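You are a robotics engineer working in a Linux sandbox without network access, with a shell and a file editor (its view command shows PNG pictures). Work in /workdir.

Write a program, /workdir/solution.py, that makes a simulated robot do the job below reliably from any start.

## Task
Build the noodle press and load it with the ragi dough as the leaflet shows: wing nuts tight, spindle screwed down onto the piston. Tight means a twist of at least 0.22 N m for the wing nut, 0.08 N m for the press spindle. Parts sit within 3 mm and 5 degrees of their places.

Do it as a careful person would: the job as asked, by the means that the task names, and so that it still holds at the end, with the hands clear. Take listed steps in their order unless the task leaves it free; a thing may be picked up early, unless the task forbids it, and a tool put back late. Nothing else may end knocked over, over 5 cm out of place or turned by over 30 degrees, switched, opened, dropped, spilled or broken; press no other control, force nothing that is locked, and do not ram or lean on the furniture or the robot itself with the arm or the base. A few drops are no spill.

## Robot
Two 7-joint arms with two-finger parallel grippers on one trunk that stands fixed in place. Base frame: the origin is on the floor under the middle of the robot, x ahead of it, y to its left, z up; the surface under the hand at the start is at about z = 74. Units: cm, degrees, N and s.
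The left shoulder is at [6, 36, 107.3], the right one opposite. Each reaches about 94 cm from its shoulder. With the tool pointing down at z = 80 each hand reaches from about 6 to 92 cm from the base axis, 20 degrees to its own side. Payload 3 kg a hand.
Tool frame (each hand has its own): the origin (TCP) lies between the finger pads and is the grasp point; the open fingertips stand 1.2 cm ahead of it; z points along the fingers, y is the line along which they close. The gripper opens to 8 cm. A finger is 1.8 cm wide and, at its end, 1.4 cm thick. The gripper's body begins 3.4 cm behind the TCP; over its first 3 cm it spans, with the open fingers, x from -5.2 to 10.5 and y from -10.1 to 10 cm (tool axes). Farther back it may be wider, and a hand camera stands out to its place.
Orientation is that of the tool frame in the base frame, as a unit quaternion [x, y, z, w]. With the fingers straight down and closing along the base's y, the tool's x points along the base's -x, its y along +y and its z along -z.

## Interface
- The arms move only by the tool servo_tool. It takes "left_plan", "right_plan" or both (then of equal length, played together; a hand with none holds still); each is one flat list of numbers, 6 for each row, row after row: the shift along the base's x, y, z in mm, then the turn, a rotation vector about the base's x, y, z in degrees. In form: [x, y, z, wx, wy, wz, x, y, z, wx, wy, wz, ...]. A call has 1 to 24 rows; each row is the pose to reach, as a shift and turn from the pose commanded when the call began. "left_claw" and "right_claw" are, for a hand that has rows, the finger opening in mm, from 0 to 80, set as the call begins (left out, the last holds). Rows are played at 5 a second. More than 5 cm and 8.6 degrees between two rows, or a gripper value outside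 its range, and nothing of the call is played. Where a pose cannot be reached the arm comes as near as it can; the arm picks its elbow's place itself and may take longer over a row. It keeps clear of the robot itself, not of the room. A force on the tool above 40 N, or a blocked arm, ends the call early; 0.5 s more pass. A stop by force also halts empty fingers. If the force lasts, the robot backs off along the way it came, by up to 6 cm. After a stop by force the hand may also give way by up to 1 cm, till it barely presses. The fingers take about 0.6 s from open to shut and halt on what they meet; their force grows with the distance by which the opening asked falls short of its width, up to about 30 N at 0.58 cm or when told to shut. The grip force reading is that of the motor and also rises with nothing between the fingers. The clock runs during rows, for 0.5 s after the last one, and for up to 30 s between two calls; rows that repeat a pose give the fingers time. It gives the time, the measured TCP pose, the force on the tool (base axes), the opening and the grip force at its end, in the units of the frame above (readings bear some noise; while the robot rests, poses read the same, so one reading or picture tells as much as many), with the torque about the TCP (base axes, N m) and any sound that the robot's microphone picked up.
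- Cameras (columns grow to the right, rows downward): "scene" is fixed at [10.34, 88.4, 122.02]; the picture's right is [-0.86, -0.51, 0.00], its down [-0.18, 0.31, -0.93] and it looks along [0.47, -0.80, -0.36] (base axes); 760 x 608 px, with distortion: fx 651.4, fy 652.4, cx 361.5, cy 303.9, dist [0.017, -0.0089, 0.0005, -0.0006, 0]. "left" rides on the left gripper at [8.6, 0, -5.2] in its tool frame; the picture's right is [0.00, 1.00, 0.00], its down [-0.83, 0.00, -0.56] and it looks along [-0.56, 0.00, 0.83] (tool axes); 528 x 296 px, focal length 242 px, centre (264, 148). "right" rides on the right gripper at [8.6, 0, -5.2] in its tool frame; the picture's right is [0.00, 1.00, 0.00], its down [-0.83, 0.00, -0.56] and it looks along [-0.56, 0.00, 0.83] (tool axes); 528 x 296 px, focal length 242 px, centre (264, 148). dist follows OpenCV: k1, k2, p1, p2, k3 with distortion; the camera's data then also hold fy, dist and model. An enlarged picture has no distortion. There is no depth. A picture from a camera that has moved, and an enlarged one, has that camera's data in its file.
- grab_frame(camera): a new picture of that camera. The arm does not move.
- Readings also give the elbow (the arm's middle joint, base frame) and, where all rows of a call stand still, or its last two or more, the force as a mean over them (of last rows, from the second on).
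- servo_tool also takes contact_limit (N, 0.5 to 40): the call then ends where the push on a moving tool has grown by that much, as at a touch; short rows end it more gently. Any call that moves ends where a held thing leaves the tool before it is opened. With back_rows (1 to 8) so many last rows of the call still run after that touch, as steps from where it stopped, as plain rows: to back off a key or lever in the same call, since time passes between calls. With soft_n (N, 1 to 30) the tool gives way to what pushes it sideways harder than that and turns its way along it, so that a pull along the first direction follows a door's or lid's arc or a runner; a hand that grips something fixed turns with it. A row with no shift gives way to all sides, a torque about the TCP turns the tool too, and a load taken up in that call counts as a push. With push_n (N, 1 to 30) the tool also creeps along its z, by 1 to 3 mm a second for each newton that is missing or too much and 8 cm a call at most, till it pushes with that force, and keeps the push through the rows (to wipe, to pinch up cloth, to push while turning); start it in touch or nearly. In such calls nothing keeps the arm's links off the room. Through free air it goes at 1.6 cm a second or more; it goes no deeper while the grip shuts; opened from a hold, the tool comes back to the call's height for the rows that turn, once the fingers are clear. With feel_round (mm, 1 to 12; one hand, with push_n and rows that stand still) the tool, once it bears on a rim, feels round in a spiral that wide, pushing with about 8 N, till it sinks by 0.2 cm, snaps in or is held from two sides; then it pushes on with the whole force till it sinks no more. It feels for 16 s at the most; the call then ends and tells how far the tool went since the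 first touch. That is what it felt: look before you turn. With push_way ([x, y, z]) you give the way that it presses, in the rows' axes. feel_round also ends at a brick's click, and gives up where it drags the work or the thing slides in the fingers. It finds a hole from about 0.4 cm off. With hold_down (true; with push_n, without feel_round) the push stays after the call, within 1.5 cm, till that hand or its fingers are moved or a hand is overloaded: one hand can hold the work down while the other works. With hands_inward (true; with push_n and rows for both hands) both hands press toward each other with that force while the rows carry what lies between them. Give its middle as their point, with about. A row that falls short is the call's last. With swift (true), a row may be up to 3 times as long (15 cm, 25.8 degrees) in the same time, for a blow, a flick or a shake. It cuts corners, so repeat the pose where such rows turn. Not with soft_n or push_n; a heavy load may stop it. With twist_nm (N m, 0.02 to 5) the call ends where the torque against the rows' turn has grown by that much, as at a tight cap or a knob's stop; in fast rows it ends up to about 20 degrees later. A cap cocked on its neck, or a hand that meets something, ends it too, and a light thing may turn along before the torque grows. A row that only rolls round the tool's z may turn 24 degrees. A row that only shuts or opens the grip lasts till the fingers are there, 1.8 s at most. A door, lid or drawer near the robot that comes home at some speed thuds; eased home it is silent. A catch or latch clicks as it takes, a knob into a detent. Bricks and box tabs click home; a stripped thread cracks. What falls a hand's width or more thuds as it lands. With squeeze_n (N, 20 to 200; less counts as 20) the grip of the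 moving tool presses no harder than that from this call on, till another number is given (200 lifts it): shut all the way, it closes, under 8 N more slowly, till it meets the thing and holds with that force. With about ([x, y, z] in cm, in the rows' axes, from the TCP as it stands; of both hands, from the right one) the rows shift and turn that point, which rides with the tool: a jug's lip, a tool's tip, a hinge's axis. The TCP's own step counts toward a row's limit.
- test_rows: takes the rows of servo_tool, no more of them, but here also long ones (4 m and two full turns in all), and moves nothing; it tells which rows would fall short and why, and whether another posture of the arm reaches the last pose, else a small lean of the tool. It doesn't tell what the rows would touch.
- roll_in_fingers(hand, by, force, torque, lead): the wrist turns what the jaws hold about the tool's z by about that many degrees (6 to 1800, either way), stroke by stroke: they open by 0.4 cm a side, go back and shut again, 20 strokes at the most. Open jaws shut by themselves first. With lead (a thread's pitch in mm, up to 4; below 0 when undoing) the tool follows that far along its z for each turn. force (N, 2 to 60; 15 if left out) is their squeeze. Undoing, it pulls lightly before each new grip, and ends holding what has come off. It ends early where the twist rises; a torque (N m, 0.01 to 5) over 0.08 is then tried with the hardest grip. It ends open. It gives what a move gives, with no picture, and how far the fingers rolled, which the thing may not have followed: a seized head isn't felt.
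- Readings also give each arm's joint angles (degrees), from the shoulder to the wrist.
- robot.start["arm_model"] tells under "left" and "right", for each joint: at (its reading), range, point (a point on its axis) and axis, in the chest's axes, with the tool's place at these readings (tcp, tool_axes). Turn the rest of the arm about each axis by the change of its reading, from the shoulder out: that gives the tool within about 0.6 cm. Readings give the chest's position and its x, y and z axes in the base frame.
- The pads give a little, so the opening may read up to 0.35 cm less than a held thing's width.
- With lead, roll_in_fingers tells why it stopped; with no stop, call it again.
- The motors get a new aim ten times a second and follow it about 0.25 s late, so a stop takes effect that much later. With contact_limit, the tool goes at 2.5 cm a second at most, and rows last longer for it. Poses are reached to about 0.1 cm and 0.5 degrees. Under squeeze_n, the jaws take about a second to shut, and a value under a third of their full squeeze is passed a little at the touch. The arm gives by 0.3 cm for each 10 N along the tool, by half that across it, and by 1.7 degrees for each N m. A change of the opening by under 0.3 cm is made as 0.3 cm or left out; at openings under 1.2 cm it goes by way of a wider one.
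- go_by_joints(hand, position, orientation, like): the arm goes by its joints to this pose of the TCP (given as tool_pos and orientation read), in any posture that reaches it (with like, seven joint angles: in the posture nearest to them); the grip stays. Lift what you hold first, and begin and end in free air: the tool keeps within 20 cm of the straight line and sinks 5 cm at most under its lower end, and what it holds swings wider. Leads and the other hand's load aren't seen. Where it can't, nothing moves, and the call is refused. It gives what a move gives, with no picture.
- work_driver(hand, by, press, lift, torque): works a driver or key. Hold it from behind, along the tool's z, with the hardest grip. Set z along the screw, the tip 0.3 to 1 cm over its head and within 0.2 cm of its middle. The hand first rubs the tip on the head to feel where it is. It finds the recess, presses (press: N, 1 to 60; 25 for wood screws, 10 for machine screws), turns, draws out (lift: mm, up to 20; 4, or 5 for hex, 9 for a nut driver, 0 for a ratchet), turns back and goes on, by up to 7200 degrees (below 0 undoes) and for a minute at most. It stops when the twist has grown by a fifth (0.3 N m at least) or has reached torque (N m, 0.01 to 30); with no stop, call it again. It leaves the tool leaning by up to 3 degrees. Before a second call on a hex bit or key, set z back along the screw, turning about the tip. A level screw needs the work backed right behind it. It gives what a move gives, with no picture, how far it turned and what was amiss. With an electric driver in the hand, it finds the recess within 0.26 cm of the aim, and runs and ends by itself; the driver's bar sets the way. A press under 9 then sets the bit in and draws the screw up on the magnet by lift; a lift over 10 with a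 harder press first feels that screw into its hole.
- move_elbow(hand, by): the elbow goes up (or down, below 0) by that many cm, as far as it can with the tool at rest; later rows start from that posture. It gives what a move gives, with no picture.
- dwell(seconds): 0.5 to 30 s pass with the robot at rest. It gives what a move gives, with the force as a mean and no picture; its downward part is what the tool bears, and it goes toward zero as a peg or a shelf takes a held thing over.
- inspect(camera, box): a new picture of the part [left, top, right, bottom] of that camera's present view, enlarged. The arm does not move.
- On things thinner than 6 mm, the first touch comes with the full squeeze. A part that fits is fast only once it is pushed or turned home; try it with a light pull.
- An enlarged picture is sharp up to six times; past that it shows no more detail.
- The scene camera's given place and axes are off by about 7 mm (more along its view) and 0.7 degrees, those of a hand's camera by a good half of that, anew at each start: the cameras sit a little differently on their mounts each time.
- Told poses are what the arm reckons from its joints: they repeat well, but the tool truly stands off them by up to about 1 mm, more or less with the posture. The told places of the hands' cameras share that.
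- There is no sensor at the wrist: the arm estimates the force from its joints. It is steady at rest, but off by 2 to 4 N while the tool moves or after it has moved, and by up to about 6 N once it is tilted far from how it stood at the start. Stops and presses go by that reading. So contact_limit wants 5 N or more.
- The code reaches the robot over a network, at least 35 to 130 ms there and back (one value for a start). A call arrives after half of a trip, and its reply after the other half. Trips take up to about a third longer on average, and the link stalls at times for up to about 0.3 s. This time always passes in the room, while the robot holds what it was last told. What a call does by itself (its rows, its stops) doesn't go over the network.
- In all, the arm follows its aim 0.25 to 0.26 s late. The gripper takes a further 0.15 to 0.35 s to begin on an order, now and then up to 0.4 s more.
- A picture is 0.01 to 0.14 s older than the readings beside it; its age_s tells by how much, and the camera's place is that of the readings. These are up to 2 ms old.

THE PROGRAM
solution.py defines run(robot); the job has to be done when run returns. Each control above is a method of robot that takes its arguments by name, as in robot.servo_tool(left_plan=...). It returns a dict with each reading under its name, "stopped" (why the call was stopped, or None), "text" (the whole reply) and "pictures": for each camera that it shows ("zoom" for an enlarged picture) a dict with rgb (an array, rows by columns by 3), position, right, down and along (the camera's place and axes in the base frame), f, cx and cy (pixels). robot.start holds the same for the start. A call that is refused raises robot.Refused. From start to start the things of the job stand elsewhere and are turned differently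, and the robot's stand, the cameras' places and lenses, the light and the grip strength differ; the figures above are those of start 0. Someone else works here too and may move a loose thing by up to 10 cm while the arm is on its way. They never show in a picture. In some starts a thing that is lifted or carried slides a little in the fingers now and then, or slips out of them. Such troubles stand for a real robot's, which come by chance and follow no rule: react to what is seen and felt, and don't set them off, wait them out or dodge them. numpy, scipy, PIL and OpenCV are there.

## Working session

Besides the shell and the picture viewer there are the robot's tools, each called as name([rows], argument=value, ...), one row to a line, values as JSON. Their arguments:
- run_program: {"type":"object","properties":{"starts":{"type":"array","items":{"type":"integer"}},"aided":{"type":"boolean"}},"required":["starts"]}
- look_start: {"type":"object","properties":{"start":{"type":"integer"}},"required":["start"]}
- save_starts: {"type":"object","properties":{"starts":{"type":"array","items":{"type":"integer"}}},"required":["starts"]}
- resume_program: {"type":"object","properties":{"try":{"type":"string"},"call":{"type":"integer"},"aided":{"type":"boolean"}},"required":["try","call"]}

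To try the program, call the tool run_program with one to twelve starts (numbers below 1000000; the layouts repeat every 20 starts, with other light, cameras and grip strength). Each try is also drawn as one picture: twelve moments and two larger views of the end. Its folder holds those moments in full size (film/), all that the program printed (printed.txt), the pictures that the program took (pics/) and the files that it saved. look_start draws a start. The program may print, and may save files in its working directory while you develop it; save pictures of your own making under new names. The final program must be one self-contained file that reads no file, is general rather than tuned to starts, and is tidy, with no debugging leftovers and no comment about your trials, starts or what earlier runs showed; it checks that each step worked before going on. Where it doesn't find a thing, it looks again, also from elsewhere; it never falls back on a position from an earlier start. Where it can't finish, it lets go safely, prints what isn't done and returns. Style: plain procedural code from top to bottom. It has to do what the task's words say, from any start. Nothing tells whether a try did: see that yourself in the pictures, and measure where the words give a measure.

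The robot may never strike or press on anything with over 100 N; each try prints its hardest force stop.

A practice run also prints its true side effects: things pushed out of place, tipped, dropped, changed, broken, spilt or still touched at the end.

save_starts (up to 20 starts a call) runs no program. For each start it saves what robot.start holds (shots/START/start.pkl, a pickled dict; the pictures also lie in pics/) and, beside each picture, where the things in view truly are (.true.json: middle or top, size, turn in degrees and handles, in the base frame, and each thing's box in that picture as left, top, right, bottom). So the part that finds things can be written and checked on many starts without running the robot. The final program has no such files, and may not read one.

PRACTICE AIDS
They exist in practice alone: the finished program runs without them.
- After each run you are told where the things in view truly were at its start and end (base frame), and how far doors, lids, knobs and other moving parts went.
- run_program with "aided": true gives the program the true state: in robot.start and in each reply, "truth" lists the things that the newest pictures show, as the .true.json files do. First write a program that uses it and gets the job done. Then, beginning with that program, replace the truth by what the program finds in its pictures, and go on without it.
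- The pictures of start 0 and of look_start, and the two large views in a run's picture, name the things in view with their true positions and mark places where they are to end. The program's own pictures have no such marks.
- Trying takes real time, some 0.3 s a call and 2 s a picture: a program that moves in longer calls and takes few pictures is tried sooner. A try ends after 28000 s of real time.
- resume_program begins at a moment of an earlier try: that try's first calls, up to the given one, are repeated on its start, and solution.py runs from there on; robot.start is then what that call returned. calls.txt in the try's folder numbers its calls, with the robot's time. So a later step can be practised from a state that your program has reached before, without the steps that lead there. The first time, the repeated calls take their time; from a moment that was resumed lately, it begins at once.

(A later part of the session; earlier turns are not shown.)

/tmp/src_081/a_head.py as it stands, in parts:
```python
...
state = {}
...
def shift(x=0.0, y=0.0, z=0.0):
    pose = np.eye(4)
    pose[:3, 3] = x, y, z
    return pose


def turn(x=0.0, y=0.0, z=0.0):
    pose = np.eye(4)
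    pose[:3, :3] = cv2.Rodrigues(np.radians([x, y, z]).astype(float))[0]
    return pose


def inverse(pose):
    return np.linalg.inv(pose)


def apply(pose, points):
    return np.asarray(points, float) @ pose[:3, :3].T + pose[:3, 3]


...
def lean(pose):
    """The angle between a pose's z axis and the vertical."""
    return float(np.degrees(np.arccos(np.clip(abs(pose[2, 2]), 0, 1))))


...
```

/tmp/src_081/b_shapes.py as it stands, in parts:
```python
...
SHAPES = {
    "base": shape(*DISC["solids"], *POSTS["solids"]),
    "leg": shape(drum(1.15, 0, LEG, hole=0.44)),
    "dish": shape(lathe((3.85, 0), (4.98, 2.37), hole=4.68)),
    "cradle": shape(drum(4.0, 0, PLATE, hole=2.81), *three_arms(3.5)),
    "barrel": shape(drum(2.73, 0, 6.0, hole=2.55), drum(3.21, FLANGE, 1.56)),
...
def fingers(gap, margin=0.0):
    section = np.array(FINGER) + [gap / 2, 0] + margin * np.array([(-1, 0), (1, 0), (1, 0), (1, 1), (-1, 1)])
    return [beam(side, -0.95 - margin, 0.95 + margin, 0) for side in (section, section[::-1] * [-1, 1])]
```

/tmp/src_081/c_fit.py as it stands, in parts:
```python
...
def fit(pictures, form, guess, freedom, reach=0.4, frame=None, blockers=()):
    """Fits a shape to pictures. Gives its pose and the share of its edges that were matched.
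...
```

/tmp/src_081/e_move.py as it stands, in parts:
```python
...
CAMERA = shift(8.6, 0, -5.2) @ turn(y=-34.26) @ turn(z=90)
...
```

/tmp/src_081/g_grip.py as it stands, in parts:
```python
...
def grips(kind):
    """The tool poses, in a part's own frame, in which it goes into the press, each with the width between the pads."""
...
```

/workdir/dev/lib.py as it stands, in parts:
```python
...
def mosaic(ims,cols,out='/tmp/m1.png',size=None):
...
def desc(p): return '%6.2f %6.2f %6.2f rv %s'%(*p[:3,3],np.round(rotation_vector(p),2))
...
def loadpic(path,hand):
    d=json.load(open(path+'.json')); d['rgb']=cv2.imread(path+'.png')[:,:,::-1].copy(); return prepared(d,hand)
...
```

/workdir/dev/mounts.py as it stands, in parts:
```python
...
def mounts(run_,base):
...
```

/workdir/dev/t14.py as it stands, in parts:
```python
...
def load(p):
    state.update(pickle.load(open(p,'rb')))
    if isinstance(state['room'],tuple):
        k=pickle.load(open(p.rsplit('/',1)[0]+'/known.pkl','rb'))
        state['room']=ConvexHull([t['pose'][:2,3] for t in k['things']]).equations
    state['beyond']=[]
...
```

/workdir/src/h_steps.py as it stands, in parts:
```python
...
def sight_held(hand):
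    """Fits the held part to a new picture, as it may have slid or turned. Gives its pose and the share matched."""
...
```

```bash
cd /workdir && P=runs/081_start227/pics; python dev/mo.py 6 $(for n in 1273 1275 1278 1280 1283 1284 1294 1299 1313 1315 1318 1320 1323 1324 1335 1338 1352 1357 1359 1362 1371 1376 1378 1381 1382 1392 1395 1412 1417 1419 1422 1432 1439 1442 1452 1454; do echo $P/${n}_zoom.png; done); cat dev/t42.py; cat dev/mo.py
```

```text
exec(open('dev/t14.py').read().split("if __name__")[0]); exec(open('dev/mounts.py').read())
_ov=overlay
def overlay(*a,**k): pass
def true_error(*a): return ''
def trace(*a): pass
b=mounts('080_start220',shift(61.5,4.5,74)@turn(z=6))
state['things']=[{'kind':'block','pose':shift(0,0,0)}]
best=None
pic=loadpic('runs/080_start220/pics/265_zoom','left'); 
for n in (265,267,270,289,305):
    pic=loadpic(f'runs/080_start220/pics/{n}_zoom','left'); frame=pic['told']@inverse(CAMERA)
    pic['blockers']=[({"solids": fingers(1.1, 0.15), "middle": np.zeros(3), "radius": 9}, frame)]
    tool=lambda h: frame; gap=lambda h:1.1; close_up=lambda *a:pic
    state['held']={'kind':'cradle'}
    if best is None:
        res=[]
        for g,_ in grips('cradle'):
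            state['grip']=inverse(g); res.append((sight_held('left'),g))
        (pose,share),g=max(res,key=lambda r:r[0][1]); best=g
    else: pose,share=sight_held('left')
    print(n,desc(inverse(frame)@pose@best),'%.2f'%share,'in base',desc(inverse(b)@pose),'lean %.1f'%lean(pose)); state['grip']=inverse(frame)@pose
import sys,cv2,glob
import numpy as np
import os
fs=[f for f in sys.argv[2:] if os.path.exists(f)]; cols=int(sys.argv[1]); w=min(1560//cols,1056); h=w*296//528
t=[]
for f in fs:
    i=cv2.imread(f); s=min(w/i.shape[1],h/i.shape[0]); j=cv2.resize(i,None,fx=s,fy=s,interpolation=cv2.INTER_AREA if s<1 else cv2.INTER_CUBIC)
    c=np.zeros((h,w,3),np.uint8); c[:min(h,j.shape[0]),:min(w,j.shape[1])]=j[:h,:w]; cv2.putText(c,f.split('/')[-1][:-4],(3,14),0,.5,(0,255,255),1); t.append(c)
while len(t)%cols: t.append(np.zeros_like(t[0]))
cv2.imwrite('/tmp/m1.png',np.vstack([np.hstack(t[i:i+cols]) for i in range(0,len(t),cols)]))
```

View /tmp/m1.png

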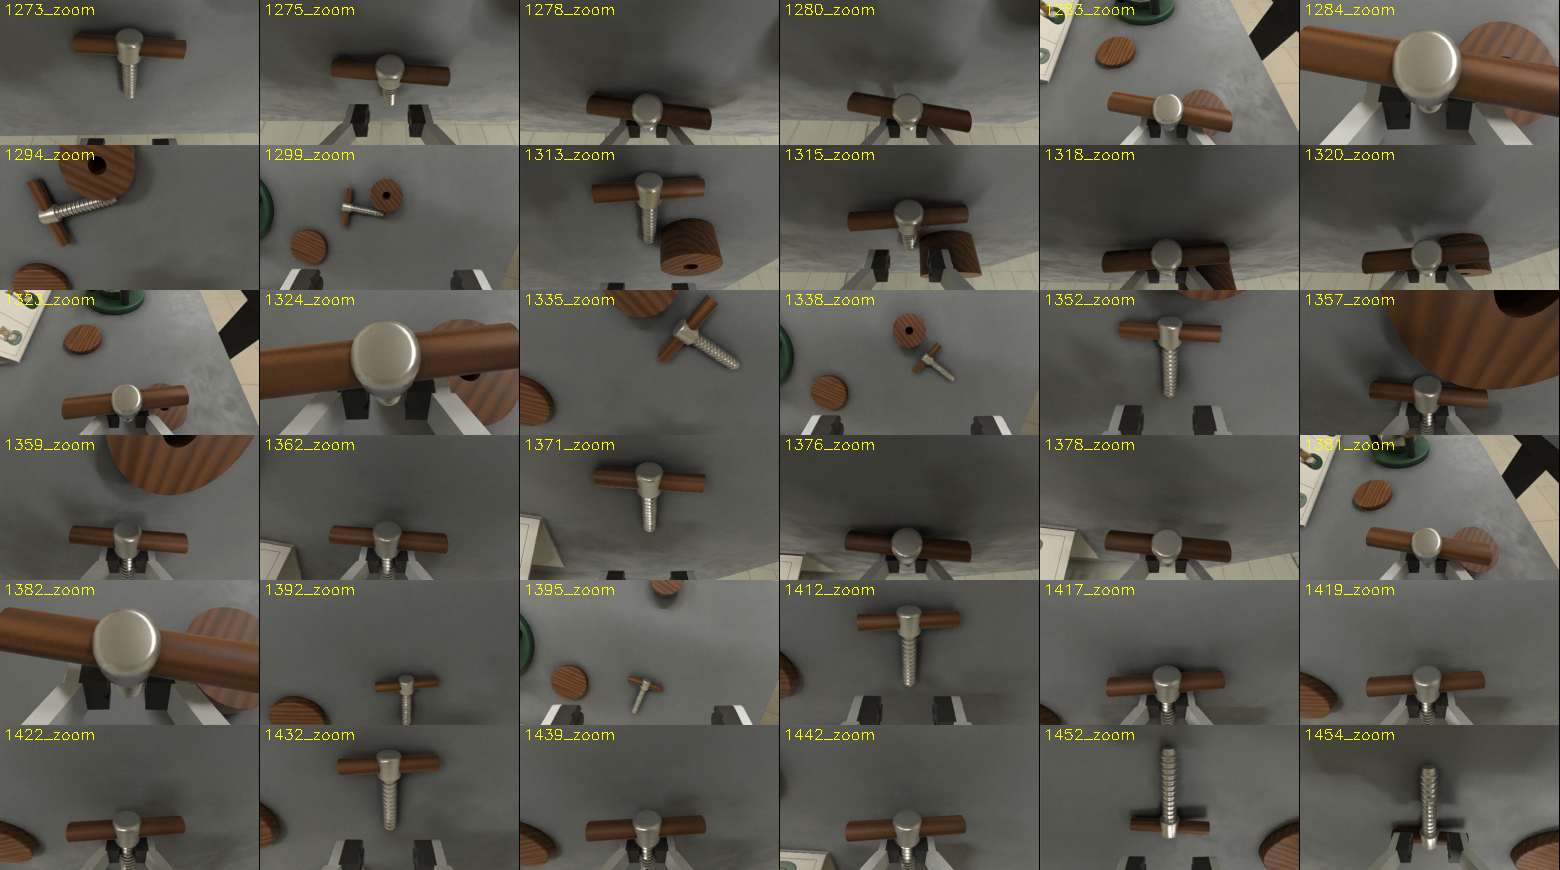

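```bash
cd /workdir && cat dev/t14.py | head -40; cat > dev/t43.py <<'E'
exec(open('dev/t14.py').read().split("if __name__")[0]); exec(open('dev/mounts.py').read())
_ov=overlay
def overlay(*a,**k): pass
def true_error(*a): return ''
def trace(*a): pass
R='081_start227'
b=mounts(R,shift(65.6,15.7,74)@turn(z=-91))
print(state['mount'])
import pickle; pickle.dump((state['mount'],b),open('/tmp/m227.pkl','wb'))
E
python dev/t43.py
```

```text
exec(open('dev/lib.py').read())
import copy
quiet=[]
def trace(*a): quiet.append(' '.join(map(str,a)))
def load(p):
    state.update(pickle.load(open(p,'rb')))
    if isinstance(state['room'],tuple):
        k=pickle.load(open(p.rsplit('/',1)[0]+'/known.pkl','rb'))
        state['room']=ConvexHull([t['pose'][:2,3] for t in k['things']]).equations
    state['beyond']=[]
def chain_of(kind,seat,only=None):
    for n in range(4):
        best=next((it for it in possible_moves(kind,seat) if it[1]),None)
        if best is None: return None
        th,(hand,start,end,width),direct=best
        if direct: return n
        grip=inverse(start)@th['pose']; pose=end@grip
        pose=stood(pose) if lean(pose)<45 else pose
        th['pose']=rested(kind,pose,middle_of(kind,pose)[:2])
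    return None
if __name__=='__main__':
    rng=np.random.default_rng(int(sys.argv[1]))
    load('runs/031_start1/s14.pkl'); t=time.time(); print(chain_of('wing nut',the('base')['pose']@STEPS[15][1]),time.time()-t,quiet); 
    for trial in range(int(sys.argv[2])):
        quiet.clear()
        run_=rng.choice(['031_start2','031_start1','031_start2','028_start7'])
        i=int(rng.choice([3,5,7,8,11,11,15,15,16]))
        if i==16: run_='031_start2'
        load(f'runs/{run_}/s{i-1:02d}.pkl'); kind,place=STEPS[i]
        th=[t for t in state['things'] if t['kind']==kind and 'place' not in t][0]
        base=the('base')['pose']
        while True:
            p=base[:2,3]+rng.uniform(-25,25,2)
            pose=shift(*p,74)@turn(z=rng.uniform(0,360))@RESTS[kind][0 if kind=='wing nut' else -1][0]
            if outside(p)<3 and cKDTree(cloud_of(others_than(th))).query(apply(pose,CLOUDS[kind]))[0].min()>0.25 and np.linalg.norm(p-base[:2,3])>9: break
        th['pose']=pose; t=time.time()
        n=chain_of(kind,base@place)
        print(run_[-6:],kind,p.round(0),'r %.1f'%np.linalg.norm(p-base[:2,3]),'near %.1f'%cKDTree(cloud_of(others_than(th))).query(apply(pose,CLOUDS[kind]))[0].min(),'->',n,'%.1fs'%(time.time()-t),'|'.join(q.split('[')[0][6+len(kind):] for q in quiet))
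right ['080', '084', '088', '092']   0.17  -0.09  -0.08 rv [ 0.27 -0.01 -0.06]  65.65  15.69  74.02 rv [   0.      0.01 -120.85] [0.85 0.83 0.82 0.83]
left ['101', '105', '108', '112', '117', '121', '124']   0.14  -0.14  -0.31 rv [-0.45 -0.05 -0.31]  65.63  15.65  74.07 rv [  -0.     -0.   -120.61] [0.82 0.77 0.82 0.86 0.85 0.84 0.8 ]
{'left': array([[ 1.   ,  0.005, -0.001,  0.143],
       [-0.005,  1.   ,  0.008, -0.143],
       [ 0.001, -0.008,  1.   , -0.313],
       [ 0.   ,  0.   ,  0.   ,  1.   ]]), 'right': array([[ 1.   ,  0.001, -0.   ,  0.175],
       [-0.001,  1.   , -0.005, -0.091],
       [ 0.   ,  0.005,  1.   , -0.08 ],
       [ 0.   ,  0.   ,  0.   ,  1.   ]])}
```

```bash
cd /workdir && cat src/c_fit.py | grep -v '#D$' | sed -n 1,260p; grep -n "spindle" src/b_shapes.py
```

```text
# ---------------------------------------------------------------- fitting shapes to pictures

TINT = 1.0


def prepared(raw, hand):
    """A picture with its camera's told pose and a smoothed, logarithmic copy to look for edges in."""
    told = shift(*raw["position"])
    told[:3, :3] = Rotation.from_matrix(np.array([raw["right"], raw["down"], raw["along"]]).T).as_matrix()
    smooth = cv2.GaussianBlur(np.log(raw["rgb"].astype(np.float32) + 25), (0, 0), 1.0)
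    smooth += TINT * (smooth - smooth.mean(2, keepdims=True))
    grain = float(np.median(np.linalg.norm(smooth[:, 2:] - smooth[:, :-2], axis=2))) / 2
    return {"hand": hand, "told": told, "rgb": raw["rgb"], "smooth": smooth, "faint": max(0.008, 3 * grain),
            "f": raw["f"], "centre": np.array([raw["cx"], raw["cy"]]), "blockers": []}


def camera(picture):
    return picture["told"] @ state["mount"][picture["hand"]]


def project(picture, points):
    """The pixels and depths of points."""
    local = apply(inverse(camera(picture)), points)
    depth = np.maximum(local[..., 2:], 0.5)
    return picture["centre"] + picture["f"] * local[..., :2] / depth, depth[..., 0]


def in_frame(picture, pixels, border=3):
    height, width = picture["rgb"].shape[:2]
    return ((pixels > border) & (pixels < [width - border, height - border])).all(-1)


def sample(image, pixels):
    pixels = (pixels - 0.5).astype(np.float32)
    return cv2.remap(image, pixels[..., 0], pixels[..., 1], cv2.INTER_LINEAR, borderMode=cv2.BORDER_REPLICATE)


def hidden(form, pose, eye, points, shrink):
    """Which of the points a shape hides from the eye."""
    eye, points = apply(inverse(pose), eye), apply(inverse(pose), points)
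    rays = unit(points - eye)
    offset = form["middle"] - eye
    near = np.flatnonzero(offset @ offset - (rays @ offset) ** 2 < (form["radius"] + 0.3) ** 2)
    result = np.zeros(len(points), bool)
    for solid in form["solids"] if len(near) else ():
        planes = solid["planes"]
        start = planes[:, :3] @ eye + planes[:, 3] + shrink
        end = points[near] @ planes[:, :3].T + planes[:, 3] + shrink
        crossing = start / np.where(np.abs(start - end) < 1e-9, 1e-9, start - end)
        enters = np.where(start > 0, np.where(end > 0, 2.0, crossing), 0.0).max(1)
        leaves = np.where((start <= 0) & (end > 0), crossing, 1.0).min(1)
        result[near[enters < leaves]] = True
    return result


def outline_of(form, eye):
    """The edge points of a shape that show from an eye, given in the shape's own frame."""
    edges = form["edges"]
    toward = eye - edges[:, :3]
    one, other = (edges[:, 6:9] * toward).sum(1) > 0, (edges[:, 9:12] * toward).sum(1) > 0
    edges = edges[(one != other) | (one & other & (edges[:, 12] > 0))]
    return edges[~hidden(form, np.eye(4), eye, edges[:, :3], 0.025)]


def in_view(picture, points, blockers=()):
    """Which of the points a picture can show."""
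    keep = in_frame(picture, project(picture, points)[0])
    for form, pose in [*picture["blockers"], *blockers]:
        if keep.any():
            keep[keep] = ~hidden(form, pose, camera(picture)[:3, 3], points[keep], 0.025)
    return keep


def visible_edges(picture, form, pose, blockers=()):
    """The edge points of a shape that a picture can show, and their directions, in the base frame."""
    edges = outline_of(form, apply(inverse(pose), camera(picture)[:3, 3]))
    points, directions = apply(pose, edges[:, :3]), edges[:, 3:6] @ pose[:3, :3].T
    keep = in_view(picture, points, blockers)
    return points[keep], directions[keep]


def edge_normals(picture, points, directions):
    pixels, depth = project(picture, points)
    along = unit(project(picture, points + 0.01 * directions)[0] - pixels)
    return pixels, depth, along, np.c_[-along[:, 1], along[:, 0]]


def match_edges(picture, points, directions, reach):
    """Looks across each expected edge for a real one, no farther than reach.

    Gives for each point the way across the edge in space, how far the real edge lies that way,
    whether there is one, and the size of a pixel there.
    """
    pixels, depth, along, across = edge_normals(picture, points, directions)
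    pixel = depth / picture["f"]
    span = max(2.5, reach / np.median(pixel))
    steps = np.arange(-span - 1, span + 1.01, 0.5)
    lines = pixels[:, None] + across[:, None] * steps[:, None]
    before, middle, after = (sample(picture["smooth"], lines + k * along[:, None]) for k in (-1.5, 0, 1.5))
    profile = (before + middle + after) / 3
    slope = np.linalg.norm(profile[:, 2:] - profile[:, :-2], axis=2)
    drift = np.linalg.norm(after - before, axis=2)[:, 2:-2] / 3
    strength, steps = slope[:, 1:-1], steps[2:-2]
    peaks = (strength >= slope[:, 2:]) & (strength > slope[:, :-2]) & (strength > picture["faint"])
    peaks &= drift < 0.5 * strength
    merit = np.where(peaks, np.sqrt(np.minimum(strength, 0.1)) * np.exp(-(steps / span) ** 2), 0)
    best, rows = merit.argmax(1), np.arange(len(points))
    a, b, c = (slope[rows, best + k] for k in range(3))
    offset = steps[best] + np.clip(0.25 * (a - c) / np.minimum(a - 2 * b + c, -1e-9), -0.25, 0.25)
    ray = (pixels - picture["centre"]) / picture["f"]
    way = np.c_[across, -(across * ray).sum(1)] @ camera(picture)[:3, :3].T
    return way, offset * pixel, merit.max(1) > 0, pixel


def edge_equations(picture, form, pose, reach, blockers=()):
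    """Weighted equations way * movement = offset for the edge points of a shape in one picture."""
    points, directions = visible_edges(picture, form, pose, blockers)
    if len(points) < 8:
        return np.zeros((0, 3)), np.zeros((0, 3)), np.zeros(0), np.zeros(0), np.zeros(0, bool)
    way, offset, found, pixel = match_edges(picture, points, directions, reach)
    noise = 0.015 + 0.4 * pixel
    weight = found / (1 + (offset / np.maximum(0.4 * reach, noise)) ** 2) ** 2 / noise ** 2
    return points, way, offset, weight * min(1.0, 40 / len(points)), found & (np.abs(offset) < 0.04 + pixel)


def rigid_rows(points, way, frame):
    """How a small shift and turn (in degrees) of a frame moves points along their ways."""
    axes = frame[:3, :3]
    return np.c_[way @ axes, np.radians(np.cross(points - frame[:3, 3], way) @ axes)]


def moved(pose, frame, step):
    return frame @ shift(*step[:3]) @ turn(*step[3:]) @ inverse(frame) @ pose


def fit(pictures, form, guess, freedom, reach=0.4, frame=None, blockers=()):
    """Fits a shape to pictures. Gives its pose and the share of its edges that were matched.

    Freedom is how far the guess may be off along and about the axes of the frame.
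    """
    frame = shift(*guess[:3, 3]) if frame is None else frame
    prior = np.diag(1 / np.square(freedom))
    total, matched = np.zeros(6), []
    for share in (1, 1, 0.6, 0.6, 0.35, 0.2, 0.1):
        pose = moved(guess, frame, total)
        normal, pull, matched = prior.copy(), -prior @ total, []
        for picture in pictures:
            points, way, offset, weight, good = edge_equations(picture, form, pose, reach * share, blockers)
            rows = rigid_rows(points, way, frame @ shift(*total[:3]))
            normal += rows.T @ (rows * weight[:, None])
            pull += rows.T @ (offset * weight)
            matched.extend(good)
        if len(matched) < 20:
            return guess, 0.0
        total += np.linalg.solve(normal, pull)
    return moved(guess, frame, total), float(np.mean(matched))


def share_of(result):
    return result[1]


def best_shift(pictures, form, pose, shifts, step):
    """Tries a shape at these shifts of a pose. Gives the best pose and the contrast across its edges there."""
    contrast, count = np.zeros(len(shifts)), np.zeros(len(shifts))
    for picture in pictures:
        edges = outline_of(form, apply(inverse(pose), camera(picture)[:3, 3]))
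        edges = edges[::1 + len(edges) // 200]
        for other, other_pose in picture["blockers"]:
            edges = edges[~hidden(other, other_pose, camera(picture)[:3, 3], apply(pose, edges[:, :3]), 0.025)]
        if len(edges) < 8:
            continue
        points = apply(pose, edges[:, :3])
        _, depth, _, across = edge_normals(picture, points, edges[:, 3:6] @ pose[:3, :3].T)
        pixels = project(picture, points + shifts[:, None])[0]
        width = max(1.0, 0.7 * step * picture["f"] / float(np.median(depth)))
        smooth = cv2.GaussianBlur(picture["smooth"], (0, 0), 0.5 * width)
        change = np.linalg.norm(sample(smooth, pixels + width * across) - sample(smooth, pixels - width * across), axis=2)
        shown = in_frame(picture, pixels)
        contrast += (shown * change / (change + 0.1)).sum(1)
        count += shown.sum(1)
    score = contrast / (count + 0.2 * count.max() + 1)
    return shift(*shifts[score.argmax()]) @ pose, float(score.max())


def slid(pictures, form, pose, reach):
    """The pose, shifted level by up to reach to where the pictures' edges match the shape's best."""
    line = np.linspace(-reach, reach, 25)
    return best_shift(pictures, form, pose, np.array([(x, y, 0) for x in line for y in line]), reach / 12)[0]


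def calibrate(hand, sightings):
    """Finds how a hand's camera sits on its mount, from (picture, fitted pose) pairs of the press base.

    Each picture may be off by a small shift of its own, as the arm's posture errs. Gives the base's pose.
    """
    count = 12 + 3 * len(sightings)
    prior = np.diag(1 / np.square([0.6, 0.6, 0.6, 0.4, 0.4, 0.4, 2, 2, 0.1, 0.05, 0.05, 10] + [0.04] * (count - 12)))
    seen = sightings[0][1]
    frame = shift(*seen[:2, 3], state["table"])
    guess = frame @ turn(z=heading(seen[:3, 0]))
    matches = [edge_equations(picture, SHAPES["base"], pose, 0.05) for picture, pose in sightings]
    total = np.zeros(count)
    for _ in range(4):
        mount = shift(*total[:3]) @ turn(*total[3:6])
        normal, pull = prior.copy(), -prior @ total
        for i, ((picture, pose), (points, way, offset, weight, _)) in enumerate(zip(sightings, matches)):
            own = slice(12 + 3 * i, 15 + 3 * i)
            base = shift(*total[own]) @ moved(guess, frame, total[6:12])
            base = base @ turn(z=120 * round(rotation_vector(inverse(base) @ pose)[2] / 120))
            expected = apply(camera(picture) @ inverse(picture["told"] @ mount) @ base @ inverse(pose), points)
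            rows = np.zeros((len(points), count))
            rows[:, :6] = -rigid_rows(points, way, camera(picture))
            rows[:, 6:12] = rigid_rows(points, way, frame)
            rows[:, own] = way
            normal += rows.T @ (rows * weight[:, None])
            pull += rows.T @ ((offset - (way * (expected - points)).sum(1)) * weight)
        total += np.linalg.solve(normal, pull)
    state["mount"][hand] = shift(*total[:3]) @ turn(*total[3:6])
    return moved(guess, frame, total[6:12])


124:    ("spindle", shift(z=BARREL + 6.8)),
128:ENTRY = {"dish": 2.2, "barrel": CRADLE + PLATE, "spindle": HEAD + 2.0, **dict.fromkeys(FILLING, MOUTH),
153:    "spindle": shape(drum(0.7, 0, 6.6, creases=()), drum(0.98, 6.6, 8.4), *HANDLE["solids"]),
159:SPINDLE_CORE = shape(drum(0.54, -0.15, 6.6, creases=()), *SHAPES["spindle"]["solids"][1:])
```

```bash
cd /workdir && cat dev/lib.py; sed -n 140,175p src/b_shapes.py; grep -n "SPINDLE_CORE\|HANDLE\b" src/*.py; cat > dev/t44.py <<'E'
exec(open('dev/t14.py').read().split("if __name__")[0]); exec(open('dev/mounts.py').read())
_ov=overlay
def overlay(*a,**k): pass
def true_error(*a): return ''
def trace(*a): pass
R='081_start227'
state['mount'],b=pickle.load(open('/tmp/m227.pkl','rb'))
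state['things']=[{'kind':'block','pose':shift(0,0,0)}]
g=grips('spindle')[0][0]
for n in (1158,1160,1164,1177,1190,1204,1218,1235):
    pic=loadpic(f'runs/{R}/pics/{n}_zoom','left'); frame=pic['told']@inverse(CAMERA)
    pic['blockers']=[({"solids": fingers(1.9, 0.15), "middle": np.zeros(3), "radius": 9}, frame)]
    tool=lambda h: frame; gap=lambda h:1.9; close_up=lambda *a:pic
    state['held']={'kind':'spindle'}
    if n==1158: state['grip']=inverse(g)
    p0,s0=fit([pic], SHAPES['spindle'], frame @ state['grip'], np.array([0.02, 0.1, 0.2, 2, 2, 2]), 0.4, frame)
    pose,share=sight_held('left')
    print(n,'tool',desc(frame),'lean %.1f'%lean(frame@turn(x=180)),'\n   first',desc(inverse(frame)@p0@g),'%.2f'%s0,'final',desc(inverse(frame)@pose@g),'%.2f'%share,'tip in base',np.round(apply(inverse(b),pose[:3,3]),2)); state['grip']=inverse(frame)@pose
    _ov(pic,[(SHAPES['spindle'],pose)],f'/tmp/o{n}.png') if False else None
E
python dev/t44.py; grep -n "def overlay" -A16 -r dev/*.py | head -40
```

```text
import sys,glob,pickle,json,time
import numpy as np
np.set_printoptions(precision=3,suppress=True,linewidth=200)
for _f in sorted(glob.glob('/workdir/src/*.py')): exec(compile(open(_f).read(),_f,'exec'))
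state['mount']={h:np.eye(4) for h in HANDS}; state['table']=74.0; state['things']=[]
def overlay(pic,form,pose,blockers=(),scale=1,im=None,col=None):
    if im is None: im=cv2.resize(pic['rgb'][:,:,::-1],None,fx=scale,fy=scale,interpolation=cv2.INTER_CUBIC).copy()
    P,_,_,_,good=edge_equations(pic,form,pose,0.05,blockers)
    for u,g in zip(project(pic,P)[0],good):
        cv2.circle(im,(int((u[0]*scale-.5)*16),int((u[1]*scale-.5)*16)),10,col or ((0,255,0) if g else (0,0,255)),-1,cv2.LINE_AA,4)
    return im
def mosaic(ims,cols,out='/tmp/m1.png',size=None):
    if size is None: size=(max(i.shape[1] for i in ims),max(i.shape[0] for i in ims))
    t=[]
    for i in ims:
        s=min(size[0]/i.shape[1],size[1]/i.shape[0])
        j=cv2.resize(i,None,fx=s,fy=s,interpolation=cv2.INTER_AREA if s<1 else cv2.INTER_CUBIC) if s!=1 else i
        c=np.zeros((size[1],size[0],3),np.uint8); c[:min(j.shape[0],size[1]),:min(j.shape[1],size[0])]=j[:size[1],:size[0]]; t.append(c)
    while len(t)%cols: t.append(np.zeros_like(t[0]))
    cv2.imwrite(out,np.vstack([np.hstack(t[i:i+cols]) for i in range(0,len(t),cols)]))
def desc(p): return '%6.2f %6.2f %6.2f rv %s'%(*p[:3,3],np.round(rotation_vector(p),2))
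NAMES={'press base':'base','steel noodle dish':'dish','barrel cradle':'cradle','head plate':'head plate','press barrel':'barrel','noodle die':'die','ragi dough':'dough','brass piston':'piston','black press leg':'leg','steel press sleeve':'sleeve','wing nut':'wing nut'}
import cv2
def loadpic(path,hand):
    d=json.load(open(path+'.json')); d['rgb']=cv2.imread(path+'.png')[:,:,::-1].copy(); return prepared(d,hand)
def trace(*a): print(*a)
def raw_of(over):
    import re,os
    d=os.path.dirname(over); n=int(re.findall(r'o(\d+)_',os.path.basename(over))[0])
    a=cv2.resize(cv2.imread(over),(48,27),interpolation=cv2.INTER_AREA).astype(float)
    fs=[f for f in glob.glob(d+'/pics/*_zoom.png') if n-5<=int(re.findall(r'(\d+)_zoom',f)[0])<=n*1.3+40]
    return min(fs,key=lambda f:np.abs(cv2.resize(cv2.imread(f),(48,27),interpolation=cv2.INTER_AREA)-a).mean())[:-4]
SHAPES = {
    "base": shape(*DISC["solids"], *POSTS["solids"]),
    "leg": shape(drum(1.15, 0, LEG, hole=0.44)),
    "dish": shape(lathe((3.85, 0), (4.98, 2.37), hole=4.68)),
    "cradle": shape(drum(4.0, 0, PLATE, hole=2.81), *three_arms(3.5)),
    "barrel": shape(drum(2.73, 0, 6.0, hole=2.55), drum(3.21, FLANGE, 1.56)),
    "die": shape(drum(2.36, 0.07, 1.15, hole=2.21)),
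    "dough": shape(lathe((1.7, 0), (1.92, 0.3), (1.92, 2.77), (1.65, 3.1), creases=())),
    "piston": shape(drum(2.34, 0.1, 0.92), drum(0.78, 0.92, 3.14)),
    "sleeve": shape(drum(0.9, 0, SLEEVE, hole=0.44)),
    "head plate": shape(drum(2.6, 0, PLATE), drum(1.7, PLATE, 2.0, hole=0.73), *three_arms(2.0)),
    "wing nut": shape(drum(0.88, 0, 1.12, hole=0.4),
                      *[slab(WING, -0.15, 0.15, at=turn(z=a) @ turn(x=90)) for a in (0, 180)]),
    "spindle": shape(drum(0.7, 0, 6.6, creases=()), drum(0.98, 6.6, 8.4), *HANDLE["solids"]),
    "saucer": shape(lathe((2.6, 0), (4.2, 0.7))),
    "pad": shape(drum(3.9, 0, 1.4)),
    "block": shape(drum(3.15, 0, 4.05, hole=0.8)),
    "leaflet": shape(box((0, 0.3), (-21, 21), (0, 29.7), at=LEAFLET, spacing=0.6)),
}
SPINDLE_CORE = shape(drum(0.54, -0.15, 6.6, creases=()), *SHAPES["spindle"]["solids"][1:])
PINCHED_DOUGH = shape(solid_of(circle(1.92) * [1, 0.94], [(0, 0.89), (0.3, 1), (2.77, 1), (3.1, 0.86)], creases=()))
# How much nearer to the hand's camera the pinched dough's middle lies than its outline suggests.
DOUGH_BULGE = 0.15
BARREL_WALL = shape(*[box((2.57, 2.73), (-0.36, 0.36), (0, 6.0), at=turn(z=a), spacing=5) for a in range(0, 360, 15)])


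def middle_of(kind, pose):
    return apply(pose, SHAPES[kind]["middle"])


def filled(form):
    """Points all over the surface of a shape."""
    corners = np.vstack([solid["corners"] for solid in form["solids"]])
    cell = float(np.clip(form["radius"] / 16, 0.4, 1.0))
    axes = [np.arange(low, high + cell, cell) for low, high in zip(corners.min(0), corners.max(0))]
    grid = np.stack(np.meshgrid(*axes), -1).reshape(-1, 3)
src/b_shapes.py:139:HANDLE = shape(drum(0.67, -4.0, 4.0, at=shift(z=SPINDLE_BAR) @ turn(y=90)))
src/b_shapes.py:153:    "spindle": shape(drum(0.7, 0, 6.6, creases=()), drum(0.98, 6.6, 8.4), *HANDLE["solids"]),
src/b_shapes.py:159:SPINDLE_CORE = shape(drum(0.54, -0.15, 6.6, creases=()), *SHAPES["spindle"]["solids"][1:])
src/d_find.py:48:    warm, green, light = colour_of(picture, HANDLE if kind == "spindle" else SHAPES[kind], pose)
src/d_find.py:154:    forms = (form, SPINDLE_CORE) if kind == "spindle" else (form,)
1158 tool  59.74  50.00  82.23 rv [-133.56  120.26   -0.09] lean 0.3 
   first   0.00   0.00  -0.17 rv [-0.14 -0.01 -0.57] 0.53 final   0.00   0.00  -0.17 rv [-0.14 -0.01 -0.57] 0.53 tip in base [-26.59 -22.56   0.49]
1160 tool  59.75  49.94  85.22 rv [-133.54  120.28   -0.09] lean 0.3 
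   first   0.00   0.01  -0.19 rv [-0.12 -0.03  0.04] 0.65 final   0.00   0.01  -0.19 rv [-0.12 -0.03  0.04] 0.65 tip in base [-26.54 -22.52   3.49]
1164 tool  65.60  15.66  99.42 rv [-81.92 157.73  -6.93] lean 4.9 
   first   0.00  -0.01  -0.20 rv [-0.26  0.57  0.18] 0.62 final   0.00  -0.01  -0.20 rv [-0.26  0.57  0.18] 0.62 tip in base [ 0.15  0.6  17.73]
1177 tool  65.64  15.70  99.29 rv [-82.82 158.69  -8.18] lean 5.3 
   first   0.01  -0.03  -0.35 rv [ 1.59 -0.71  3.05] 0.53 final   0.01  -0.03  -0.35 rv [ 1.59 -0.71  3.05] 0.53 tip in base [ 0.16  0.88 17.78]
1190 tool  65.67  15.72  99.29 rv [-86.34 156.26 -11.77] lean 7.6 
   first   0.02  -0.06  -0.35 rv [ 1.18 -2.08  4.54] 0.62 final   0.02  -0.06  -0.35 rv [ 1.18 -2.08  4.54] 0.62 tip in base [ 0.04  1.16 17.82]
1204 tool  65.63  15.74  99.26 rv [  89.14 -155.07   17.51] lean 11.2 
   first   0.03  -0.06  -0.33 rv [-0.86 -3.09  6.15] 0.65 final   0.05  -0.06  -0.40 rv [-0.27 -7.01  6.63] 0.69 tip in base [-0.25  1.27 17.87]
1218 tool  60.10  49.38  86.91 rv [  31.17 -171.9    17.04] lean 12.0 
   first   0.05  -0.03  -0.41 rv [-1.06 -7.21  6.59] 0.71 final   0.05  -0.03  -0.41 rv [-1.06 -7.21  6.59] 0.71 tip in base [-25.53 -20.88   5.52]
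1235 tool  59.69  49.47  86.78 rv [  32.15 -156.26   15.14] lean 22.5 
   first   0.04   0.02  -0.55 rv [ 1.38 -6.3   6.67] 0.55 final  -0.01  -0.04  -0.45 rv [0.57 4.71 8.79] 0.70 tip in base [-22.91 -23.57   6.14]
dev/dbg.py:27:def overlay(pic,items,name,blockers=()):
dev/dbg.py-28-    im=cv2.resize(pic['rgb'][:,:,::-1],None,fx=2,fy=2,interpolation=cv2.INTER_CUBIC).copy()
dev/dbg.py-29-    for form,pose in items:
dev/dbg.py-30-        P,_,_,_,good=edge_equations(pic,form,pose,0.05,[b for b in [*items,*blockers] if b[1] is not pose])
dev/dbg.py-31-        for u,g in zip(project(pic,P)[0],good):
dev/dbg.py-32-            cv2.circle(im,(int((u[0]*2-.5)*16),int((u[1]*2-.5)*16)),14,(0,255,0) if g else (0,0,255),-1,cv2.LINE_AA,4)
dev/dbg.py-33-    cv2.imwrite('o%04d_%s.jpg'%(state['calls'],name.replace(' ','_')),im)
dev/dbg.py-34-NAMES={'press base':'base','steel noodle dish':'dish','barrel cradle':'cradle','head plate':'head plate','press barrel':'barrel','noodle die':'die','ragi dough':'dough','brass piston':'piston','black press leg':'leg','steel press sleeve':'sleeve','wing nut':'wing nut','press spindle':'spindle'}
dev/dbg.py-35-_command2=command
dev/dbg.py-36-def command(name,**k):
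dev/dbg.py-37-    r=_command2(name,**k)
dev/dbg.py-38-    if r.get('truth'): state['truth']=r['truth']
dev/dbg.py-39-    return r
dev/dbg.py-40-def true_error(kind,pose,frame):
dev/dbg.py-41-    if 'truth' not in state: return ''
dev/dbg.py-42-    mid=apply(pose,SHAPES[kind]['middle'])
dev/dbg.py-43-    ts=[t for t in state['truth'] if NAMES.get(t.get('name'))==kind]
--
dev/lib.py:6:def overlay(pic,form,pose,blockers=(),scale=1,im=None,col=None):
dev/lib.py-7-    if im is None: im=cv2.resize(pic['rgb'][:,:,::-1],None,fx=scale,fy=scale,interpolation=cv2.INTER_CUBIC).copy()
dev/lib.py-8-    P,_,_,_,good=edge_equations(pic,form,pose,0.05,blockers)
dev/lib.py-9-    for u,g in zip(project(pic,P)[0],good):
dev/lib.py-10-        cv2.circle(im,(int((u[0]*scale-.5)*16),int((u[1]*scale-.5)*16)),10,col or ((0,255,0) if g else (0,0,255)),-1,cv2.LINE_AA,4)
dev/lib.py-11-    return im
dev/lib.py-12-def mosaic(ims,cols,out='/tmp/m1.png',size=None):
dev/lib.py-13-    if size is None: size=(max(i.shape[1] for i in ims),max(i.shape[0] for i in ims))
dev/lib.py-14-    t=[]
dev/lib.py-15-    for i in ims:
dev/lib.py-16-        s=min(size[0]/i.shape[1],size[1]/i.shape[0])
dev/lib.py-17-        j=cv2.resize(i,None,fx=s,fy=s,interpolation=cv2.INTER_AREA if s<1 else cv2.INTER_CUBIC) if s!=1 else i
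dev/lib.py-18-        c=np.zeros((size[1],size[0],3),np.uint8); c[:min(j.shape[0],size[1]),:min(j.shape[1],size[0])]=j[:size[1],:size[0]]; t.append(c)
dev/lib.py-19-    while len(t)%cols: t.append(np.zeros_like(t[0]))
dev/lib.py-20-    cv2.imwrite(out,np.vstack([np.hstack(t[i:i+cols]) for i in range(0,len(t),cols)]))
dev/lib.py-21-def desc(p): return '%6.2f %6.2f %6.2f rv %s'%(*p[:3,3],np.round(rotation_vector(p),2))
dev/lib.py-22-NAMES={'press base':'base','steel noodle dish':'dish','barrel cradle':'cradle','head plate':'head plate','press barrel':'barrel','noodle die':'die','ragi dough':'dough','brass piston':'piston','black press leg':'leg','steel press sleeve':'sleeve','wing nut':'wing nut'}
--
dev/t40.py:3:def overlay(*a,**k): pass
dev/t40.py-4-def true_error(*a): return ''
dev/t40.py-5-def trace(*a): pass
dev/t40.py-6-def case(run_,pk,over,kind,g,perts):
```

```bash
cd /workdir && cat > dev/t45.py <<'E'
exec(open('dev/t14.py').read().split("if __name__")[0]); exec(open('dev/mounts.py').read())
_ov=overlay
def overlay(*a,**k): pass
def true_error(*a): return ''
def trace(*a): pass
R='081_start227'
M,b=pickle.load(open('/tmp/m227.pkl','rb'))
state['things']=[{'kind':'block','pose':shift(0,0,0)}]
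g=grips('spindle')[0][0]
rng=np.random.default_rng(0)
pics={n:loadpic(f'runs/{R}/pics/{n}_zoom','left') for n in (1158,1160,1164)}
ims=[]
for trial in range(14):
    state['mount']={'left':M['left']@shift(*rng.normal(0,0.04,3)*(trial>0))@turn(*rng.normal(0,0.08,3)*(trial>0))}
    state['grip']=shift(*rng.normal(0,0.05,3)*(trial>0))@inverse(g)@turn(z=rng.normal(0,1)*(trial>0))
    out=[]
    for n,pic in pics.items():
        frame=pic['told']@inverse(CAMERA)
        pic['blockers']=[({"solids": fingers(1.9, 0.15), "middle": np.zeros(3), "radius": 9}, frame)]
        tool=lambda h: frame; gap=lambda h:1.9; close_up=lambda *a:pic
        state['held']={'kind':'spindle'}
        state['things'][0]['pose']=shift(59.74,50,74)
        pose,share=sight_held('left'); state['grip']=inverse(frame)@pose
        out.append('%s %.2f'%(desc(inverse(frame)@pose@g),share))
        if trial==0: ims.append(_ov(pic,SHAPES['spindle'],pose,scale=2))
    print(' | '.join(out))
mosaic([i[:,300:760] for i in ims],3)
E
python dev/t45.py; grep -n "def sight_held" -A34 src/h_steps.py | grep '#D'
```

```text
  0.00   0.01  -0.18 rv [-0.32 -0.23 -0.64] 0.64 |   0.02   0.00  -0.27 rv [-0.33 -1.15 -0.15] 0.63 |   0.02  -0.02  -0.30 rv [-0.76 -2.18  0.3 ] 0.53
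 -0.03  -0.00  -0.01 rv [-2.92  2.14 -1.44] 0.60 |  -0.02  -0.01  -0.08 rv [-4.39  1.94 -2.24] 0.48 |  -0.02  -0.02  -0.11 rv [-4.53  0.62 -2.43] 0.52
 -0.04   0.02  -0.11 rv [-0.15  1.08 -0.83] 0.60 |  -0.03   0.02  -0.23 rv [-0.31 -0.15 -0.2 ] 0.57 |  -0.03   0.01  -0.24 rv [-0.3   0.61 -0.24] 0.62
 -0.03  -0.02  -0.02 rv [-3.36  1.23 -1.08] 0.59 |  -0.03  -0.04  -0.21 rv [-4.78 -0.33 -1.12] 0.63 |  -0.02  -0.07  -0.31 rv [-5.19 -2.62 -0.05] 0.57
  0.08   0.06   0.06 rv [ 0.5   3.88 -2.58] 0.51 |   0.08   0.06  -0.02 rv [ 0.84  3.75 -2.84] 0.62 |   0.10  -0.03  -0.24 rv [ 0.02 -0.41 -1.04] 0.68
  0.03   0.00  -0.24 rv [-0.28 -1.67 -0.48] 0.72 |   0.04   0.01  -0.28 rv [-0.26 -2.28 -0.75] 0.61 |   0.04  -0.01  -0.31 rv [-0.62 -2.68  0.03] 0.56
  0.09  -0.01  -0.22 rv [-0.52 -1.6   0.23] 0.71 |   0.09  -0.00  -0.24 rv [-0.23 -0.89 -0.2 ] 0.69 |   0.12  -0.02  -0.19 rv [-0.28 -0.16 -0.15] 0.72
 -0.03   0.05  -0.24 rv [-3.38 -1.03 -1.23] 0.73 |  -0.02   0.04  -0.28 rv [ 0.39 -1.25 -1.02] 0.65 |  -0.01   0.04  -0.34 rv [ 0.69 -2.43 -0.46] 0.58
  0.03   0.00  -0.27 rv [-3.21 -1.28 -0.98] 0.72 |   0.04  -0.03  -0.35 rv [-4.83 -2.24 -0.11] 0.63 |   0.10  -0.05  -0.47 rv [ -4.61 -14.27  -3.22] 0.64
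  0.01   0.00  -0.15 rv [ 0.38  1.3  -0.62] 0.59 |   0.01   0.00  -0.28 rv [-0.17  0.03 -0.26] 0.72 |   0.02  -0.01  -0.29 rv [-0.1   0.16 -0.32] 0.68
 -0.03   0.03  -0.33 rv [-3.62 -1.79 -0.78] 0.76 |  -0.03   0.02  -0.38 rv [-4.97 -2.47 -0.29] 0.55 |   0.04   0.04  -0.50 rv [ -4.22 -14.16  -4.16] 0.63
  0.07   0.02   0.02 rv [-0.19  3.06 -1.11] 0.54 |   0.08   0.02  -0.07 rv [ 0.15  2.78 -1.42] 0.64 |   0.08   0.00  -0.23 rv [ 0.03  0.12 -0.9 ] 0.69
 -0.07   0.03  -0.27 rv [-0.67 -1.52 -0.52] 0.74 |  -0.08   0.05  -0.39 rv [ 0.05  2.83 -0.53] 0.63 |  -0.07   0.04  -0.41 rv [-0.01  1.63 -0.4 ] 0.66
  0.07  -0.03  -0.28 rv [ 0.07 -0.79 -0.54] 0.77 |   0.08  -0.03  -0.28 rv [-0.13 -0.61 -0.23] 0.68 |   0.11  -0.05  -0.24 rv [-0.22  0.03  0.03] 0.71
123-    trace('held',kind,desc(inverse(frame)@pose@inverse(grip)),'%.2f'%share,'gap',gap(hand),true_error(kind,pose,frame)); overlay(picture,[(form,pose)],'held '+kind) #D
```

View /tmp/m1.png

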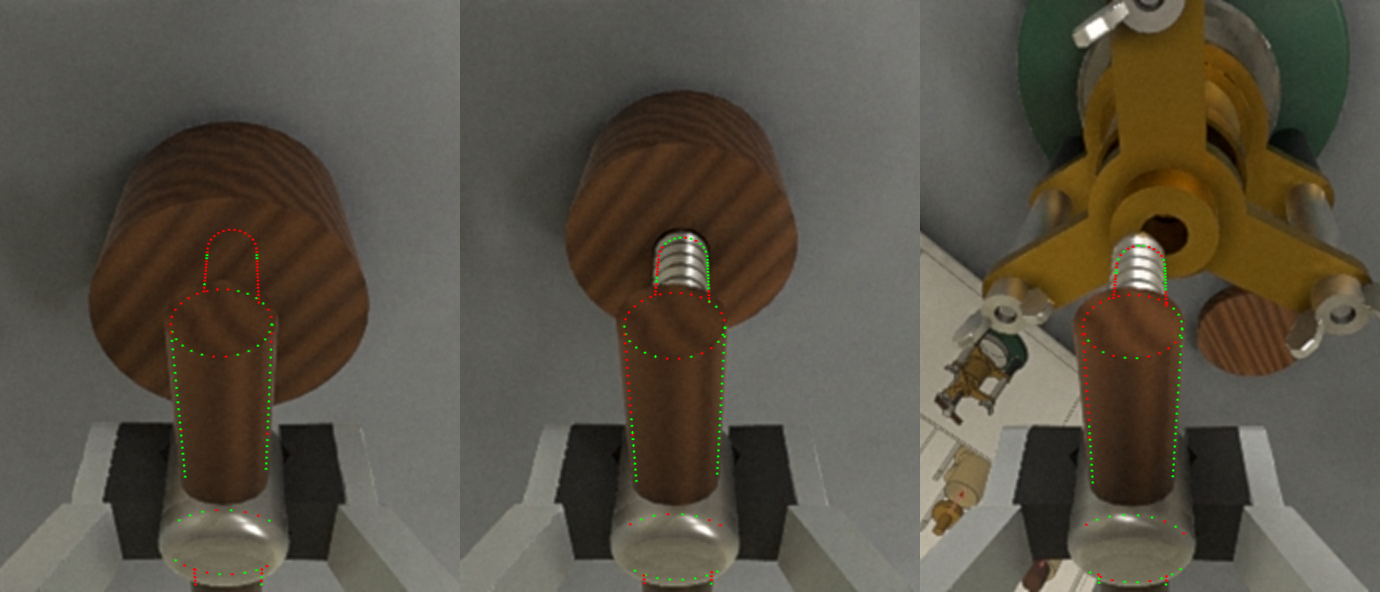

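```bash
cd /workdir && ls shots | tr '\n' ' '; ls shots/7 shots/7/pics; python - <<'E'
import json,glob
f=glob.glob('/workdir/shots/7/pics/*scene*.true.json')[0]
d=json.load(open(f)); print(type(d)); print((d if isinstance(d,list) else list(d.values())[0])[:1] if True else '')
E
nproc; ls -d runs/07[89]* runs/08* | tr '\n' ' '
```

```text
0 1 10 11 12 13 14 15 16 17 18 19 2 3 4 5 6 7 8 9 shots/7:
pics
start.pkl

shots/7/pics:
000_left.json
000_left.png
000_left.true.json
000_right.json
000_right.png
000_right.true.json
000_scene.json
000_scene.png
000_scene.true.json
<class 'dict'>
2
runs/078_start200 runs/078_start201 runs/078_start202 runs/078_start203 runs/078_start204 runs/078_start205 runs/078_start206 runs/078_start207 runs/078_start208 runs/078_start209 runs/078_start210 runs/078_start211 runs/079_start211 runs/080_start212 runs/080_start213 runs/080_start214 runs/080_start215 runs/080_start216 runs/080_start217 runs/080_start218 runs/080_start219 runs/080_start220 runs/080_start221 runs/080_start222 runs/080_start223 runs/081_start224 runs/081_start225 runs/081_start226 runs/081_start227 runs/081_start228 runs/081_start229 runs/081_start230 runs/081_start231 runs/081_start232 runs/081_start233 runs/081_start234 runs/081_start235 Traceback (most recent call last):
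  File "<stdin>", line 3, in <module>
TypeError: 'float' object is not subscriptable
```

```bash
cd /workdir && python - <<'E'
import json,glob
for s in (4,5,7):
    d=json.load(open(f'/workdir/shots/{s}/pics/000_scene.true.json')); print(d.keys())
    k=[k for k in d if isinstance(d[k],list)][0]
    print([t for t in d[k] if 'base' in t['name'] or 'spindle' in t['name']])
E
```

```text
dict_keys(['time_s', 'things'])
[{'name': 'press base', 'centre': [48.0, 25.0, 82.0], 'size': [17.6, 17.6, 15.9], 'yaw': -90.0, 'tilt': 0, 'foot_top_z': [74.0, 89.9], 'box': [303, 211, 438, 370]}]
dict_keys(['time_s', 'things'])
[{'name': 'press base', 'centre': [47.2, 9.7, 82.0], 'size': [17.6, 17.6, 15.9], 'yaw': -91.0, 'tilt': 0, 'foot_top_z': [74.0, 89.9], 'box': [330, 212, 442, 347]}]
dict_keys(['time_s', 'things'])
[{'name': 'press base', 'centre': [65.6, 15.7, 82.0], 'size': [17.6, 17.6, 15.9], 'yaw': -91.0, 'tilt': 0, 'foot_top_z': [74.0, 89.9], 'box': [380, 218, 508, 368]}]
```

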